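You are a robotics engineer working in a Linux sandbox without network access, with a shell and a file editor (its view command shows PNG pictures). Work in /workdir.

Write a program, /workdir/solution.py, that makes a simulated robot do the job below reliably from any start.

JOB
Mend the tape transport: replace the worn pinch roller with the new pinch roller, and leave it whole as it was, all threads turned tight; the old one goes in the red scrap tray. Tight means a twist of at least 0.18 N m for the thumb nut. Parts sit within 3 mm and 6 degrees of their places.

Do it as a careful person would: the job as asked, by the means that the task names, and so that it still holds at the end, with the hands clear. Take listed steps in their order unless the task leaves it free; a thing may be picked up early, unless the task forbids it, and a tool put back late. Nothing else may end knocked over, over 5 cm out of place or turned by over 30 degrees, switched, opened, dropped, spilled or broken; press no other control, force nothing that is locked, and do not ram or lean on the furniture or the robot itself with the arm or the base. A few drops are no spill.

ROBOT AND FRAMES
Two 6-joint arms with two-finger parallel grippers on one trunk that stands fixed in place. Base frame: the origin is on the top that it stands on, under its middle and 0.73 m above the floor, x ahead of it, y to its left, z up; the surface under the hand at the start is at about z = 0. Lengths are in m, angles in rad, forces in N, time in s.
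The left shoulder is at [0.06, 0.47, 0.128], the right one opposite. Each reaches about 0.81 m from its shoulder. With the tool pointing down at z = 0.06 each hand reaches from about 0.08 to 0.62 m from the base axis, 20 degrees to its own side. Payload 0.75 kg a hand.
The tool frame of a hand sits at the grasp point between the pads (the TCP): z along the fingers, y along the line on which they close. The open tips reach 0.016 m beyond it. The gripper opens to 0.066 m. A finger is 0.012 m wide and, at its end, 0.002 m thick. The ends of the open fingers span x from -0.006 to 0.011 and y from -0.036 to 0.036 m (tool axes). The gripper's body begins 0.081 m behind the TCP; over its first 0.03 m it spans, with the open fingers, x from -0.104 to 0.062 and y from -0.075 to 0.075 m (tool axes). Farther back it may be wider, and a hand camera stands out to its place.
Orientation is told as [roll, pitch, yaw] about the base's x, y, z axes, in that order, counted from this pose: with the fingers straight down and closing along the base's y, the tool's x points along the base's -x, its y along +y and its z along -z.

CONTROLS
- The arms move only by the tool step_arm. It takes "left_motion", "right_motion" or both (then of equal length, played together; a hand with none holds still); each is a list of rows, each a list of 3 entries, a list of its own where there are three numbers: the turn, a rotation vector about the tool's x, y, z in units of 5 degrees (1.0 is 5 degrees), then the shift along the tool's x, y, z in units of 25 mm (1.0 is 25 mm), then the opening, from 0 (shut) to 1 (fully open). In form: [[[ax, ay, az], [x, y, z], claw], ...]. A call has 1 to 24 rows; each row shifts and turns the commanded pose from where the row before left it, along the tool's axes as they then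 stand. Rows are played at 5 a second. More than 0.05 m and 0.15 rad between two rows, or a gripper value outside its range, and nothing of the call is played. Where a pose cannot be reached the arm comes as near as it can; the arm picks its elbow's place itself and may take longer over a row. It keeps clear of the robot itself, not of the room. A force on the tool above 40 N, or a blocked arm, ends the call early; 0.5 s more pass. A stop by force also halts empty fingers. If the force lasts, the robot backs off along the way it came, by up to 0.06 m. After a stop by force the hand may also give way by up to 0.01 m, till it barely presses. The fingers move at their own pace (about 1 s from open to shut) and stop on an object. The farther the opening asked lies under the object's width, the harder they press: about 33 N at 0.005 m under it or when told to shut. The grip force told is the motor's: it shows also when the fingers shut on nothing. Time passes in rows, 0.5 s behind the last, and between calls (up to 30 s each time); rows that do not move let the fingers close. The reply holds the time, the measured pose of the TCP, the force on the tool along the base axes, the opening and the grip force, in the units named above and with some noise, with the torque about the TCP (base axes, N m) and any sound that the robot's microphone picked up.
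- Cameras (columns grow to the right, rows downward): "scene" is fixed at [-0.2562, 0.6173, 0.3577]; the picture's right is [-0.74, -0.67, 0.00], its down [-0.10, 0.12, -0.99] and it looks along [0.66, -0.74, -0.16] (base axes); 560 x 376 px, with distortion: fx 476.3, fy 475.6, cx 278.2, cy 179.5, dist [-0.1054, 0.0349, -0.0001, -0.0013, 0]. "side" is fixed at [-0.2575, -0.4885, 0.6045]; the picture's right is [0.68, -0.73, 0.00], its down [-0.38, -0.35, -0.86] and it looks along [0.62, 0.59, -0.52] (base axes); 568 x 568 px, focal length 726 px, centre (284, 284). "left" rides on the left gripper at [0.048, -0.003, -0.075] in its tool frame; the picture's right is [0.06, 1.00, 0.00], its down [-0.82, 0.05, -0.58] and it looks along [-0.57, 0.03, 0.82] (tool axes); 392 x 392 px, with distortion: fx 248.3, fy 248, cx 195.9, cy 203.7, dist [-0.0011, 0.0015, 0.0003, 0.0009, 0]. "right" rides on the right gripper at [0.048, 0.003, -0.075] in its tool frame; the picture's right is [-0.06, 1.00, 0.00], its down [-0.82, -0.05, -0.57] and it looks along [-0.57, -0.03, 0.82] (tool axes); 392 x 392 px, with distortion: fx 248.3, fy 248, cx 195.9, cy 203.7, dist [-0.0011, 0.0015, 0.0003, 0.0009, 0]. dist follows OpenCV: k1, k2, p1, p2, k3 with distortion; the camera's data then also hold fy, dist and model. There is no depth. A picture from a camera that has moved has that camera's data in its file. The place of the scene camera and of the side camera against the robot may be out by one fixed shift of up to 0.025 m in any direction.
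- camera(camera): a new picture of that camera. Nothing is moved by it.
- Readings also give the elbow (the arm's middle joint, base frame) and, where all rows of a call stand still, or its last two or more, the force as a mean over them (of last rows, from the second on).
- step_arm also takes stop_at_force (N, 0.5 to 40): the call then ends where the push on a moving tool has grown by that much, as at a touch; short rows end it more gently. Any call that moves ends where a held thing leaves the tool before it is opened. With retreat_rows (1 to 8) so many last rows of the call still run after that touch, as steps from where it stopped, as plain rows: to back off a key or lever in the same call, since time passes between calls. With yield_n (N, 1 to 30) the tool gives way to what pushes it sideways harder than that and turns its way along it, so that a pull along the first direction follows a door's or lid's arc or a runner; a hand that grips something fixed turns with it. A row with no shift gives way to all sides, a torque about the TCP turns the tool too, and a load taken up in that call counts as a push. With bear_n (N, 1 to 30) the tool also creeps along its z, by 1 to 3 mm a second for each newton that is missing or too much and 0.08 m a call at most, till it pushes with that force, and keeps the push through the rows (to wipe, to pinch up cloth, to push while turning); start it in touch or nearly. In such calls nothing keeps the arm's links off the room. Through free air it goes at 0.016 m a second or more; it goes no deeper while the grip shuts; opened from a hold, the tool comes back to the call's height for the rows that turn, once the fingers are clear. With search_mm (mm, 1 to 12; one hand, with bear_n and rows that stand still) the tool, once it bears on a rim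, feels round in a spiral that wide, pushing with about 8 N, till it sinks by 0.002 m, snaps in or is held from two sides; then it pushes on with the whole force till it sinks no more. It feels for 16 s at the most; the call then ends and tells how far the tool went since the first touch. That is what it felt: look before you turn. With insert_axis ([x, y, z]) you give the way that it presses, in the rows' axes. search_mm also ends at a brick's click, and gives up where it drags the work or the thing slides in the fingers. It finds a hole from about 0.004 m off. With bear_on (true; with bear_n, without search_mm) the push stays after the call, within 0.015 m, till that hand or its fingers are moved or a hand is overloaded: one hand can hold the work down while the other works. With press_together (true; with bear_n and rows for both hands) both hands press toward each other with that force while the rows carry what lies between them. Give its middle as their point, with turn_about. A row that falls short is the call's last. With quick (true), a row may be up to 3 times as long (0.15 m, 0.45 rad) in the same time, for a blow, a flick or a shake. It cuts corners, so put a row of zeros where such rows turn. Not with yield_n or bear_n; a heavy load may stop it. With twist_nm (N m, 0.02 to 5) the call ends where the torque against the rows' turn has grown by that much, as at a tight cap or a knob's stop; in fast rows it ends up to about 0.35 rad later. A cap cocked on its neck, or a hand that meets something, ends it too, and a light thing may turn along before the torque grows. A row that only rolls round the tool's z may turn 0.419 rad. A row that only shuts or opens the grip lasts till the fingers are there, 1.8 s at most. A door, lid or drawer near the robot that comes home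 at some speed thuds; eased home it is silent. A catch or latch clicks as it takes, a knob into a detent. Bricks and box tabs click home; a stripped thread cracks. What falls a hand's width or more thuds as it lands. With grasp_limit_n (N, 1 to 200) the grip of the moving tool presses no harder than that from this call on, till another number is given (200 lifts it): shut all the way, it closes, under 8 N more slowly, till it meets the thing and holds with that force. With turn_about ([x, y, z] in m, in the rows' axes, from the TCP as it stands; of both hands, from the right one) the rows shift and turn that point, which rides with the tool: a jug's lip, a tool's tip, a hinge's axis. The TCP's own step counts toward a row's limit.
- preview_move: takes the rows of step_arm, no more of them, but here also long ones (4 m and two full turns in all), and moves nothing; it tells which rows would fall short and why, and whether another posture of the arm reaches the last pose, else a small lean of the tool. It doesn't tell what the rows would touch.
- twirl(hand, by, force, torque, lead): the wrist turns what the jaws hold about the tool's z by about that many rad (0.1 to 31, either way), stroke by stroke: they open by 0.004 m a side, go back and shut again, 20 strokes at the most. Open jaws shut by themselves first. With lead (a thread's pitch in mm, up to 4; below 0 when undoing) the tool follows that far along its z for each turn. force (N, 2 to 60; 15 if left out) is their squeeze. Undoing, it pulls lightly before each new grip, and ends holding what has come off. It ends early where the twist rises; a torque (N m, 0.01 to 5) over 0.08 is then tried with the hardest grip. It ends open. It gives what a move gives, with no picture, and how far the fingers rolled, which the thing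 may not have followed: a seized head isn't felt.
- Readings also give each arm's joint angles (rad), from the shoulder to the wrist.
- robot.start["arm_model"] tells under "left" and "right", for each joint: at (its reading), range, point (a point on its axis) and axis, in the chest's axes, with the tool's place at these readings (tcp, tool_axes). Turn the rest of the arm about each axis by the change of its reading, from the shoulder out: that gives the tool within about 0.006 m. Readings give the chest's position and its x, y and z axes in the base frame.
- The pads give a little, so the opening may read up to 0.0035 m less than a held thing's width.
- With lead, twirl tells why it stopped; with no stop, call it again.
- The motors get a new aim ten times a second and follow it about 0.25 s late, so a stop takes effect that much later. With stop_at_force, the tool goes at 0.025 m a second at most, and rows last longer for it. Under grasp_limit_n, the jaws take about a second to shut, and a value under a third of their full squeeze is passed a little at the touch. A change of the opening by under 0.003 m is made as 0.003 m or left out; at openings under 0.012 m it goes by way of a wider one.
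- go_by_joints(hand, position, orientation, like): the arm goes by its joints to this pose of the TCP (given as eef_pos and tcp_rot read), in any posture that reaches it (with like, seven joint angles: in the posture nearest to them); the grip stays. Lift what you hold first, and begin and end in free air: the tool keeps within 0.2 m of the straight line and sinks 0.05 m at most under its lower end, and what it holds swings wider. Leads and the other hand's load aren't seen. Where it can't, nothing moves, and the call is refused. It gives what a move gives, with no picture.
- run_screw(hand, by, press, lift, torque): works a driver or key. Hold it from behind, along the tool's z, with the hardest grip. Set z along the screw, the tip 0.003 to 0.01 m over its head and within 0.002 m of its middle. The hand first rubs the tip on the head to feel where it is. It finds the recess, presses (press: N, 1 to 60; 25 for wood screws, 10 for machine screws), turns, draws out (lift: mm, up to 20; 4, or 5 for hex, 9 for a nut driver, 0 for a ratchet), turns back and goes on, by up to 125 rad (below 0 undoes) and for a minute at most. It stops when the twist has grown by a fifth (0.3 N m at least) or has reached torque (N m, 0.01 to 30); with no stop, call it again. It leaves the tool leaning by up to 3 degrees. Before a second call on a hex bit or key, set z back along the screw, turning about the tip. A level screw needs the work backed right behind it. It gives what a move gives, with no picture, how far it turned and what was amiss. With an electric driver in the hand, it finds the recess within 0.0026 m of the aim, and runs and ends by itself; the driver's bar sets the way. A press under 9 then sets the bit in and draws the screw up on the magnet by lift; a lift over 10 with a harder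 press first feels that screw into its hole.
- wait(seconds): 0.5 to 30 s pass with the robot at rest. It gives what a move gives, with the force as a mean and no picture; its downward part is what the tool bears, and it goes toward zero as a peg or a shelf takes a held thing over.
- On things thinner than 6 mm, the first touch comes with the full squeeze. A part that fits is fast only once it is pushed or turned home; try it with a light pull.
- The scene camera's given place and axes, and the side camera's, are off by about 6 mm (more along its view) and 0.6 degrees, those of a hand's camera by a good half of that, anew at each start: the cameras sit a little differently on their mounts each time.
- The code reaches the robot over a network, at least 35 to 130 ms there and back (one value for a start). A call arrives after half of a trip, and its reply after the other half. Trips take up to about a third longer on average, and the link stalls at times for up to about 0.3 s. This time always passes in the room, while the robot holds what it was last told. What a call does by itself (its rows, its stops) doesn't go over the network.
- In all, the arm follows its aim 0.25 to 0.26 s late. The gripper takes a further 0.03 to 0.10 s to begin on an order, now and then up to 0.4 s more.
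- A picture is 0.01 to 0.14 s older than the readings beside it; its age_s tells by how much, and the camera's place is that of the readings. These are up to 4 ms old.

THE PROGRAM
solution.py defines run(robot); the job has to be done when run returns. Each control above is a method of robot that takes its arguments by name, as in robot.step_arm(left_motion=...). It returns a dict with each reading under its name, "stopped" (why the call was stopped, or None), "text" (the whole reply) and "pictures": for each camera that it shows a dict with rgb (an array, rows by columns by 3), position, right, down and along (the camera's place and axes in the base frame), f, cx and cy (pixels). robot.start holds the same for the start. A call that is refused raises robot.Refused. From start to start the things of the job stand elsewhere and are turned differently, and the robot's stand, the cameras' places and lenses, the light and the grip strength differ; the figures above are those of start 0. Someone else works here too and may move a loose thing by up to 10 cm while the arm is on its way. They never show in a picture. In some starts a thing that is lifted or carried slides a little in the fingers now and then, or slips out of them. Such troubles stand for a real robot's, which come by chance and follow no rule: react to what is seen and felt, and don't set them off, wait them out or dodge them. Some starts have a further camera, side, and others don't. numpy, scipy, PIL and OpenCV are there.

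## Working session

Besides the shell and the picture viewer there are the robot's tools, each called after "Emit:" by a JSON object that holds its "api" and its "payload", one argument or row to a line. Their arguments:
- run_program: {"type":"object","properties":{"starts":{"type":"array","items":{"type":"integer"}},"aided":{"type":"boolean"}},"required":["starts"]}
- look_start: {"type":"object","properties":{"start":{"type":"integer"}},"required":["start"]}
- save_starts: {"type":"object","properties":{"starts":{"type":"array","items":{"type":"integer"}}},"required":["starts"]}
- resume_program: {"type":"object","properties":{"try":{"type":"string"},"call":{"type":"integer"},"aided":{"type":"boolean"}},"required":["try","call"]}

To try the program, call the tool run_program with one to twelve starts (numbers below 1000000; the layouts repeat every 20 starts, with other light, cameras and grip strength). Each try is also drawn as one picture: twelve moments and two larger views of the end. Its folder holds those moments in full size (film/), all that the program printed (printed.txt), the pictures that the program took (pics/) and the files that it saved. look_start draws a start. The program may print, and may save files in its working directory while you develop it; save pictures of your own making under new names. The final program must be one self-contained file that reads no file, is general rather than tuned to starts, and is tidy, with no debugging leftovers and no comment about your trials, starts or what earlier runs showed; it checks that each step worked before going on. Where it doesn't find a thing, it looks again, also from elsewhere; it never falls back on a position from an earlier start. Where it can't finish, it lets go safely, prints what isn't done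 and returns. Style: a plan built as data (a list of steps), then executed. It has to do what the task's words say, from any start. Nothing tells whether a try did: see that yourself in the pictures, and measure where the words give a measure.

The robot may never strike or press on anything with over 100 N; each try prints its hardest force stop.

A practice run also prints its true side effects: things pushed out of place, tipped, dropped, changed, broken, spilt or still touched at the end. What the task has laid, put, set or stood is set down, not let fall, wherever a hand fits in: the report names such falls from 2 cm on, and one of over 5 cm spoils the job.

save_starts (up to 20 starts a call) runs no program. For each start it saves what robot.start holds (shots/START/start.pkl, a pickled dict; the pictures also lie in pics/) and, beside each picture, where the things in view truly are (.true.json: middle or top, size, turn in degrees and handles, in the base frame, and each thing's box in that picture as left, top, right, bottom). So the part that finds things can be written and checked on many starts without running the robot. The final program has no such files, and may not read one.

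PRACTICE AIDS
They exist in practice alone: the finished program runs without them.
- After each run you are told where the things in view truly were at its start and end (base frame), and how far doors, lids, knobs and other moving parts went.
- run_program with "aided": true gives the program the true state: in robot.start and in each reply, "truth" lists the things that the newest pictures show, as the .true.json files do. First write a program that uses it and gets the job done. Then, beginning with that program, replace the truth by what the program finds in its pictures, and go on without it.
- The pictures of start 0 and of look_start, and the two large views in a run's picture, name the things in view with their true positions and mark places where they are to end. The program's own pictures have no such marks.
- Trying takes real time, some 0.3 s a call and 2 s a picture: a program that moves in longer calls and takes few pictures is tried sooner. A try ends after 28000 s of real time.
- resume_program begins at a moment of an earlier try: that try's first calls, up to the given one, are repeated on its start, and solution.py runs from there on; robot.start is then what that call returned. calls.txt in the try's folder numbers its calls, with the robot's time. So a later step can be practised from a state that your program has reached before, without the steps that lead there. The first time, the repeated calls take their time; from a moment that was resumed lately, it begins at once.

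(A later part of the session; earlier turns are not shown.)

```bash
cd /workdir; ls; cat build.sh; wc -l src/*.py
```

```text
__pycache__
an1.py
an2.py
an3.py
an4.py
an5.py
an6.py
an7.py
build.sh
core.py
dev.py
ed.py
exp006.py
fake.py
job.py
mont.py
pics
rect.py
runs
shots
solution.py
src
start0
t_calib.py
t_find.py
t_hand.py
t_replay.py
tools.py
v
vis0.py
cat /workdir/src/[a-z]_*.py > /workdir/job.py
  210 src/a_geometry.py
  196 src/b_vision.py
  239 src/c_arm.py
  276 src/d_world.py
  597 src/e_job.py
 1518 total
```

```bash
cd /workdir; cat src/a_geometry.py src/b_vision.py
```

```text
"""Replaces the pinch roller of a tape transport, guided by the two hand cameras.

The transport, its parts and the board are models of boxes and discs, fitted to the edges in the
pictures. The same fits correct the arms' readings. The job itself is the list PLAN at the end.
"""

import cv2
import numpy as np
from scipy.linalg import block_diag
from scipy.ndimage import maximum_filter
from scipy.signal import fftconvolve
from scipy.spatial.transform import Rotation


class Trouble(Exception):
    """A step did not work."""


# ---------------------------------------------------------------- poses

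DOWN = np.diag([-1.0, 1.0, -1.0])
TURN = 2 * np.pi
inv = np.linalg.inv
norm = np.linalg.norm


def turn(vector):
    return cv2.Rodrigues(np.asarray(vector, float))[0]


def turn_vector(matrix):
    return Rotation.from_matrix(matrix).as_rotvec()


def pose(position=(0, 0, 0), axes=np.eye(3)):
    result = np.eye(4)
    result[:3, :3], result[:3, 3] = axes, position
    return result


def level(x, y, z, yaw=0.0):
    return pose((x, y, z), turn((0, 0, yaw)))


def hand(x, y, z, yaw=0.0):
    """A tool pose with the fingers straight down."""
    return level(x, y, z, yaw) @ pose(axes=DOWN)


def yaw_of(frame):
    return np.arctan2(-frame[0, 1], frame[1, 1])


def tilt_of(frame):
    return np.arccos(min(1.0, abs(frame[2, 2])))


def wrapped(angle):
    return (angle + np.pi) % TURN - np.pi


def nudged(frame, change):
    """The frame shifted by change[:3] and turned about its origin by change[3:]."""
    return pose(frame[:3, 3] + change[:3], turn(change[3:]) @ frame[:3, :3])


def raised(frame, height):
    return pose(frame[:3, 3] + (0, 0, height), frame[:3, :3])


def difference(goal, frame):
    return np.r_[goal[:3, 3] - frame[:3, 3], turn_vector(goal[:3, :3] @ frame[:3, :3].T)]


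def carry(frame, points):
    return np.asarray(points) @ frame[:3, :3].T + frame[:3, 3]


def spread(shift, angle, frame=np.eye(4)):
    """Covariance of a pose from the deviations of its shifts and turns along the frame's axes."""
    axes = np.kron(np.eye(2), frame[:3, :3])
    return axes @ np.diag(np.r_[np.broadcast_to(shift, 3), np.broadcast_to(angle, 3)] ** 2) @ axes.T


# ---------------------------------------------------------------- shapes


class Box:
    def __init__(self, x, y, size_x, size_y, foot, top, step=0.005, drawn=True):
        self.low = np.array([x - size_x / 2, y - size_y / 2, foot])
        self.high = np.array([x + size_x / 2, y + size_y / 2, top])
        self.middle, self.radius, self.top = np.array([x, y]), np.hypot(size_x, size_y) / 2, top
        self.step, self.drawn = step, drawn

    def edges(self, eye):
        """Points and directions along the edges that face the eye."""
        ends, facing = (self.low, self.high), (eye < self.low, eye > self.high)
        found = [np.zeros((0, 6))]
        for along, b, c in ((0, 1, 2), (1, 0, 2), (2, 0, 1)):
            count = max(1 if along == 2 else 5, int((self.high - self.low)[along] / self.step))
            for i, j in ((0, 0), (0, 1), (1, 0), (1, 1)):
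                if facing[i][b] or facing[j][c]:
                    line = np.zeros((count, 6))
                    line[:, :3] = self.low + np.outer((np.arange(count) + 0.5) / count, self.high - self.low)
                    line[:, b], line[:, c], line[:, 3 + along] = ends[i][b], ends[j][c], 1
                    found.append(line)
        return np.vstack(found)

    def hides(self, eye, points):
        ray = points - eye + 1e-9
        a, b = (self.low - eye) / ray, (self.high - eye) / ray
        enter, leave = np.minimum(a, b).max(1), np.maximum(a, b).min(1)
        return (enter < leave) & (enter < 0.997) & (leave > 0)

    def distance(self, points):
        return np.maximum(self.low - points, points - self.high).max(1)


class Rim(Box):
    """The outside of an open box: it is seen, but things can be in it."""

    def distance(self, points):
        return np.ones(len(points))

    def hides(self, eye, points):
        return np.zeros(len(points), bool)


class Disc:
    """An upright cylinder; rings are the radii of further circles on its top."""

    def __init__(self, x, y, radius, foot, top, rings=(), drawn=True):
        self.middle, self.radius, self.foot, self.top = np.array([x, y]), radius, foot, top
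        self.rings, self.drawn = rings, drawn

    def edges(self, eye):
        def circle(radius, z, angles):
            c, s = np.cos(angles), np.sin(angles)
            return np.c_[self.middle[0] + radius * c, self.middle[1] + radius * s, z + 0 * c, -s, c, 0 * c]

        def around(radius):
            return np.linspace(0, TURN, int(6 + 2200 * radius), endpoint=False)

        found = [circle(radius, self.top, around(radius)) for radius in (self.radius, *self.rings)]
        away = eye[:2] - self.middle
        if norm(away) > 1.2 * self.radius and self.top - self.foot > 0.002:
            toward, half = np.arctan2(away[1], away[0]), np.arccos(self.radius / norm(away))
            angles = around(self.radius) - np.pi
            found.append(circle(self.radius, self.foot, toward + angles[np.abs(angles) < half]))
            for z in np.arange(self.foot + 0.002, self.top - 0.001, 0.003):
                sides = circle(self.radius, z, toward + np.array([-half, half]))
                sides[:, 3:] = 0, 0, 1
                found.append(sides)
        return np.vstack(found)

    def hides(self, eye, points):
        ray, start = points - eye + 1e-9, eye[:2] - self.middle
        a, b = (ray[:, :2] ** 2).sum(1), ray[:, :2] @ start
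        root = np.sqrt(np.maximum(b * b - a * (start @ start - (0.98 * self.radius) ** 2), 0))
        z0, z1 = (self.foot - eye[2]) / ray[:, 2], (self.top - eye[2]) / ray[:, 2]
        enter = np.maximum((-b - root) / a, np.minimum(z0, z1))
        leave = np.minimum((-b + root) / a, np.maximum(z0, z1))
        return (enter < leave) & (enter < 0.997) & (leave > 0)

    def distance(self, points):
        return np.max([norm(points[:, :2] - self.middle, axis=1) - self.radius,
                       self.foot - points[:, 2], points[:, 2] - self.top], 0)


class Body:
    """A rigid thing. It may ride on a carrier: the board, the deck or a hand.

    `tint` is how much redder and bluer than the board its top looks, as logarithms.
    """

    def __init__(self, name, shapes, tint=None):
        self.name, self.shapes, self.tint = name, shapes, tint
        self.radius, self.height = shapes[0].radius, max(shape.top for shape in shapes)
        self.face = next(shape for shape in shapes if shape.drawn)
        self.round = isinstance(self.face, Disc)
        self.carrier, self.local = None, np.eye(4)

    @property
    def frame(self):
        return self.local if self.carrier is None else self.carrier.frame @ self.local

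    def put(self, frame, carrier=None):
        self.carrier, self.local = carrier, frame if carrier is None else inv(carrier.frame) @ frame

    def edges(self, eye, frame):
        eye = carry(inv(frame), eye)
        found = np.vstack([shape.edges(eye) for shape in self.shapes if shape.drawn])
        return np.c_[carry(frame, found[:, :3]), found[:, 3:] @ frame[:3, :3].T]

    def hides(self, eye, points, frame):
        back = inv(frame)
        eye, points = carry(back, eye), carry(back, points)
        return np.any([shape.hides(eye, points) for shape in self.shapes], 0)

    def top_points(self, scales):
        """Points on the top face, along its outline shrunk by each scale."""
        rim = self.face.edges(np.array([0, 0, 1.0]))[:, :3]
        rim = rim[norm(rim[:, :2], axis=1) > 0.9 * self.radius] if self.round else rim
        return np.vstack([rim * (scale, scale, 1) for scale in scales])

    def distance(self, points):
        points = carry(inv(self.frame), points)
        return np.min([shape.distance(points) for shape in self.shapes], 0)


# ---------------------------------------------------------------- pictures

TIP = 0.0164
STILL = spread(1e-6, 1e-6)


class Fingers(Body):
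    """The edges near both fingertips, each with the dark finger on its left."""

    def __init__(self, opening):
        super().__init__("fingers", [Disc(0, 0, 0, 0, 0)])
        lines = []
        for side in (-1, 1):
            y = side * opening / 2
            for start, way, steps, sense in (
                    ((0.0086, y, TIP), (-1, 0, 0), np.linspace(0.002, 0.0075, 8), 1),
                    ((-0.00086, y, TIP), (-0.2255, side * 0.03, -1), np.linspace(0.002, 0.016, 10), 1),
                    ((0.0086, y + side * 0.0033, TIP), (0.253, side * 0.251, -1), np.linspace(0.002, 0.012, 10), -1)):
                lines.append(np.c_[start + np.outer(steps, way), np.tile(way, (len(steps), 1)) * -side * sense])
        self.lines = np.vstack(lines)

    def edges(self, eye, frame):
        return self.lines


class Fit:
    """Poses fitted to a picture: the camera's first, then one for each group of bodies."""

    def __init__(self, frames, covariance, surprise, pixels, hits, owners):
        self.frames, self.covariance = frames, covariance
        self.pixels, self.hits, self.owners = pixels, hits, owners
        self.support = hits.sum() / max(len(hits), 1)
        self.merit = 2 * hits.sum() - len(hits) - surprise


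class View:
    """One picture of a hand camera, whose pose in the base frame is `camera`."""

    def __init__(self, picture):
        self.rgb = picture["rgb"]
        self.image = cv2.GaussianBlur(self.rgb.astype(np.float32), (0, 0), 0.7)
        self.focal = np.array([picture["f"], picture.get("fy", picture["f"])])
        self.centre = np.array([picture["cx"], picture["cy"]])
        self.dist = np.array(picture.get("dist", np.zeros(5)), float)
        axes = np.array([picture["right"], picture["down"], picture["along"]]).T
        self.camera = pose(picture["position"], turn(turn_vector(axes)))
        self.free = np.ones(self.rgb.shape[:2], bool)

    def project(self, points, camera=None):
        seen = carry(inv(self.camera if camera is None else camera), points)
        x, y = (seen[..., i] / np.maximum(seen[..., 2], 1e-3) for i in (0, 1))
        k1, k2, p1, p2, k3 = self.dist
        r2 = np.minimum(x * x + y * y, 4)
        gain = 1 + r2 * (k1 + r2 * (k2 + r2 * k3))
        pixels = np.stack([x * gain + 2 * p1 * x * y + p2 * (r2 + 2 * x * x),
                           y * gain + 2 * p2 * x * y + p1 * (r2 + 2 * y * y)], -1)
        return np.clip(self.centre + self.focal * pixels, -3000, 3000)

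    def shows(self, pixels):
        height, width = self.free.shape
        u, v = pixels[..., 0], pixels[..., 1]
        inside = (u > 2) & (v > 2) & (u < width - 3) & (v < height - 3)
        return inside & self.free[np.where(inside, v, 0).astype(int), np.where(inside, u, 0).astype(int)]

    def sample(self, pixels):
        pixels = np.asarray(pixels, np.float32)
        return cv2.remap(self.image, pixels[..., 0], pixels[..., 1], cv2.INTER_LINEAR,
                         borderMode=cv2.BORDER_REPLICATE)

    def hide_fingers(self, mount, opening):
        covered = np.zeros(self.free.shape, np.uint8)
        finger = [(0.0095, 0, TIP), (-0.001, 0, TIP), (0.009, 0.002, TIP), (-0.001, 0.002, TIP),
                  (-0.021, 0.001, -0.06), (-0.021, 0.022, -0.06), (0.023, 0.002, -0.04), (0.023, 0.017, -0.04)]
        knuckle = [(x, y, z) for x, z in ((0.02, -0.034), (0.033, -0.044), (0.03, -0.052), (0.0, -0.06))
                   for y in (0.002, 0.03)]
        for side in (-1, 1):
            for corners in (finger, knuckle):
                outline = self.project((np.array(corners) + (0, opening / 2, 0)) * (1, side, 1), mount)
                cv2.fillConvexPoly(covered, cv2.convexHull(outline.astype(np.int32)), 1)
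        self.free = cv2.dilate(covered, np.ones((7, 7))) == 0

    def crossings(self, pixels, normals, reach, dark_to_light=False):
        """Offsets and strengths of the colour steps along each normal."""
        offsets = np.arange(-reach - 1.5, reach + 1.6, 0.5)
        along = normals[:, ::-1] * (-1, 1)
        line = pixels[:, None] + offsets[:, None] * normals[:, None]
        profile = sum(self.sample(line + t * along[:, None]) for t in (-1.5, 0, 1.5)) / 3
        change = profile[:, 4:] - profile[:, :-4]
        grey = change.mean(2)
        if dark_to_light:
            size = np.maximum(grey, 0)
        else:
            size = np.sqrt(grey ** 2 + 1.5 * ((change - grey[..., None]) ** 2).sum(2))
        before, here, after = size[:, :-2], size[:, 1:-1], size[:, 2:]
        strength = here / (2 * np.sqrt(profile[:, 3:-3].mean(2) + 6))
        strength *= (here >= before) & (here > after) & (strength > 0.3)
        fine = np.clip(0.25 * (before - after) / np.minimum(before - 2 * here + after, -1e-6), -0.5, 0.5)
        return offsets[3:-3] + fine, np.minimum(strength, 1.5)

    def outline(self, groups, others, frames):
        """The edges that the picture should show, and the number of the group that each belongs to."""
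        eye = frames[0][:3, 3]
        placed = [(owner, body, frames[owner] @ inv(group[0].frame) @ body.frame)
                  for owner, group in enumerate(groups, 1) for body in group]
        edges = [body.edges(eye, frame) for _, body, frame in placed]
        owners = np.repeat([owner for owner, _, _ in placed], [len(found) for found in edges])
        edges = np.vstack(edges)
        seen = self.shows(self.project(edges[:, :3], frames[0]))
        for _, body, frame in placed + [(0, body, body.frame) for body in others]:
            seen[seen] = ~body.hides(eye, edges[seen, :3], frame)
        return edges[seen], owners[seen]

    def align(self, groups, others, covariance, reaches, start=0.0, **options):
        """Shifts the camera and each group of bodies until their edges lie on the picture's."""
        def shifted():
            return [nudged(frame, change) for frame, change in zip(guess, drift.reshape(-1, 6))]

        guess = [self.camera] + [group[0].frame for group in groups]
        prior, drift = inv(covariance), np.zeros(len(covariance)) + start
        for reach in reaches:
            frames = shifted()
            edges, owners = self.outline(groups, others, frames)
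            if len(edges) < 8:
                return Fit(guess, covariance, 0, np.zeros((0, 2)), np.zeros(0, bool), np.zeros(0, int))
            points = edges[:, :3]
            pixels = self.project(points, frames[0])
            along = self.project(points + 1e-5 * edges[:, 3:], frames[0]) - pixels
            normals = along[:, ::-1] * (1, -1) / (norm(along, axis=1, keepdims=True) + 1e-12)
            offsets, strength = self.crossings(pixels, normals, reach, **options)
            pull = np.stack([((self.project(points + 1e-5 * e, frames[0]) - pixels) * normals).sum(1) / 1e-5
                             for e in np.eye(3)], 1)
            slope = np.hstack([np.c_[pull, np.cross(points - frame[:3, 3], pull)] * ((owners == i)[:, None] if i else -1)
                               for i, frame in enumerate(frames)])
            change = np.zeros(len(drift))
            for scale in np.geomspace(0.6 * reach, max(0.7, reach / 6), 6):
                weights = strength * np.exp(-0.5 * ((offsets - (slope @ change)[:, None]) / scale) ** 2)
                total = weights.sum(1)
                aim = (weights * offsets).sum(1) / (total + 1e-9)
                trust = total / (total + 0.15) / max(scale, 1.2) ** 2
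                information = slope.T @ (trust[:, None] * slope) + prior
                change = np.linalg.solve(information, slope.T @ (trust * aim) - prior @ drift)
            drift = drift + change
        return Fit(shifted(), inv(information), drift @ prior @ drift,
                   pixels + normals * (slope @ change)[:, None], total > 0.2, owners)

    def search(self, groups, others, covariance, tries, reaches=(12, 7, 4, 3), **options):
        """The best of several fits that begin at poses scattered about the guess."""
        scatter = np.random.default_rng(0).multivariate_normal(np.zeros(len(covariance)), covariance, tries)
        fits = [self.align(groups, others, covariance, (4, 3), **options)]
        fits += [self.align(groups, others, covariance, reaches, start * (i > 0), **options)
                 for i, start in enumerate(scatter)]
        return max(fits, key=lambda fit: fit.merit)

    def locate(self, body, others, doubt, tries=1, reaches=(7, 4, 3)):
        """Fits one body while the camera stays."""
        others = [other for other in others if other is not body]
        return self.search([[body]], others, block_diag(STILL, doubt), tries, reaches)

    def edge_map(self, grid, height, blur):
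        """The edges on a level plane, as complex numbers at twice their normals' angles."""
        pixels = self.project(np.dstack([grid, np.full(grid.shape[:2], height)]))
        image = self.sample(pixels)
        change = np.gradient(image, axis=0) + 1j * np.gradient(image, axis=1)
        grey = change.mean(2)
        field = grey ** 2 + 1.5 * ((change - grey[..., None]) ** 2).sum(2)
        strength = np.clip(np.sqrt(np.abs(field) / (image.mean(2) + 6)) - 0.15, 0, 0.6)
        field *= strength * self.shows(pixels) / (np.abs(field) + 1e-9)
        return cv2.GaussianBlur(field.real, (0, 0), blur) + 1j * cv2.GaussianBlur(field.imag, (0, 0), blur)

    def sweep(self, faces, centre, span, yaws, cell, blur):
        """Places (x, y, yaw) near the centre where the top faces, as (shape, height), match; best first."""
        axis = np.arange(-span, span, cell)
        grid = np.stack(np.meshgrid(centre[0] + axis, centre[1] + axis, indexing="ij"), -1)
        scores = np.zeros((len(yaws), len(axis), len(axis)))
        for shape, height in faces:
            field, rim = self.edge_map(grid, height, blur), shape.edges(np.r_[shape.middle, 1.0])
            half = int(norm(rim[:, :2], axis=1).max() / cell) + 2
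            for score, yaw in zip(scores, yaws):
                spots, ways = (np.exp(1j * yaw) * (rim[:, i] + 1j * rim[:, i + 1]) for i in (0, 3))
                stencil = np.zeros((2 * half + 1, 2 * half + 1), complex)
                cells = [half - np.round(part / cell).astype(int) for part in (spots.real, spots.imag)]
                np.add.at(stencil, tuple(cells), -np.conj(ways) ** 2)
                score += fftconvolve(field, stencil, "same").real
        peaks = np.argwhere((scores == maximum_filter(scores, (3, 9, 9))) & (scores > 0.25 * scores.max()))
        peaks = peaks[np.argsort(-scores[tuple(peaks.T)])]
        return [(*grid[i, j], yaws[k]) for k, i, j in peaks[:40]]

    def colour(self, points, others):
        """Median colour of those points that can be seen, or None."""
        pixels = self.project(points)
        seen = self.shows(pixels)
        for body in others:
            seen &= ~body.hides(self.camera[:3, 3], points, body.frame)
        return np.median(self.sample(pixels[seen][None])[0], 0) if seen.sum() > 5 else None
```

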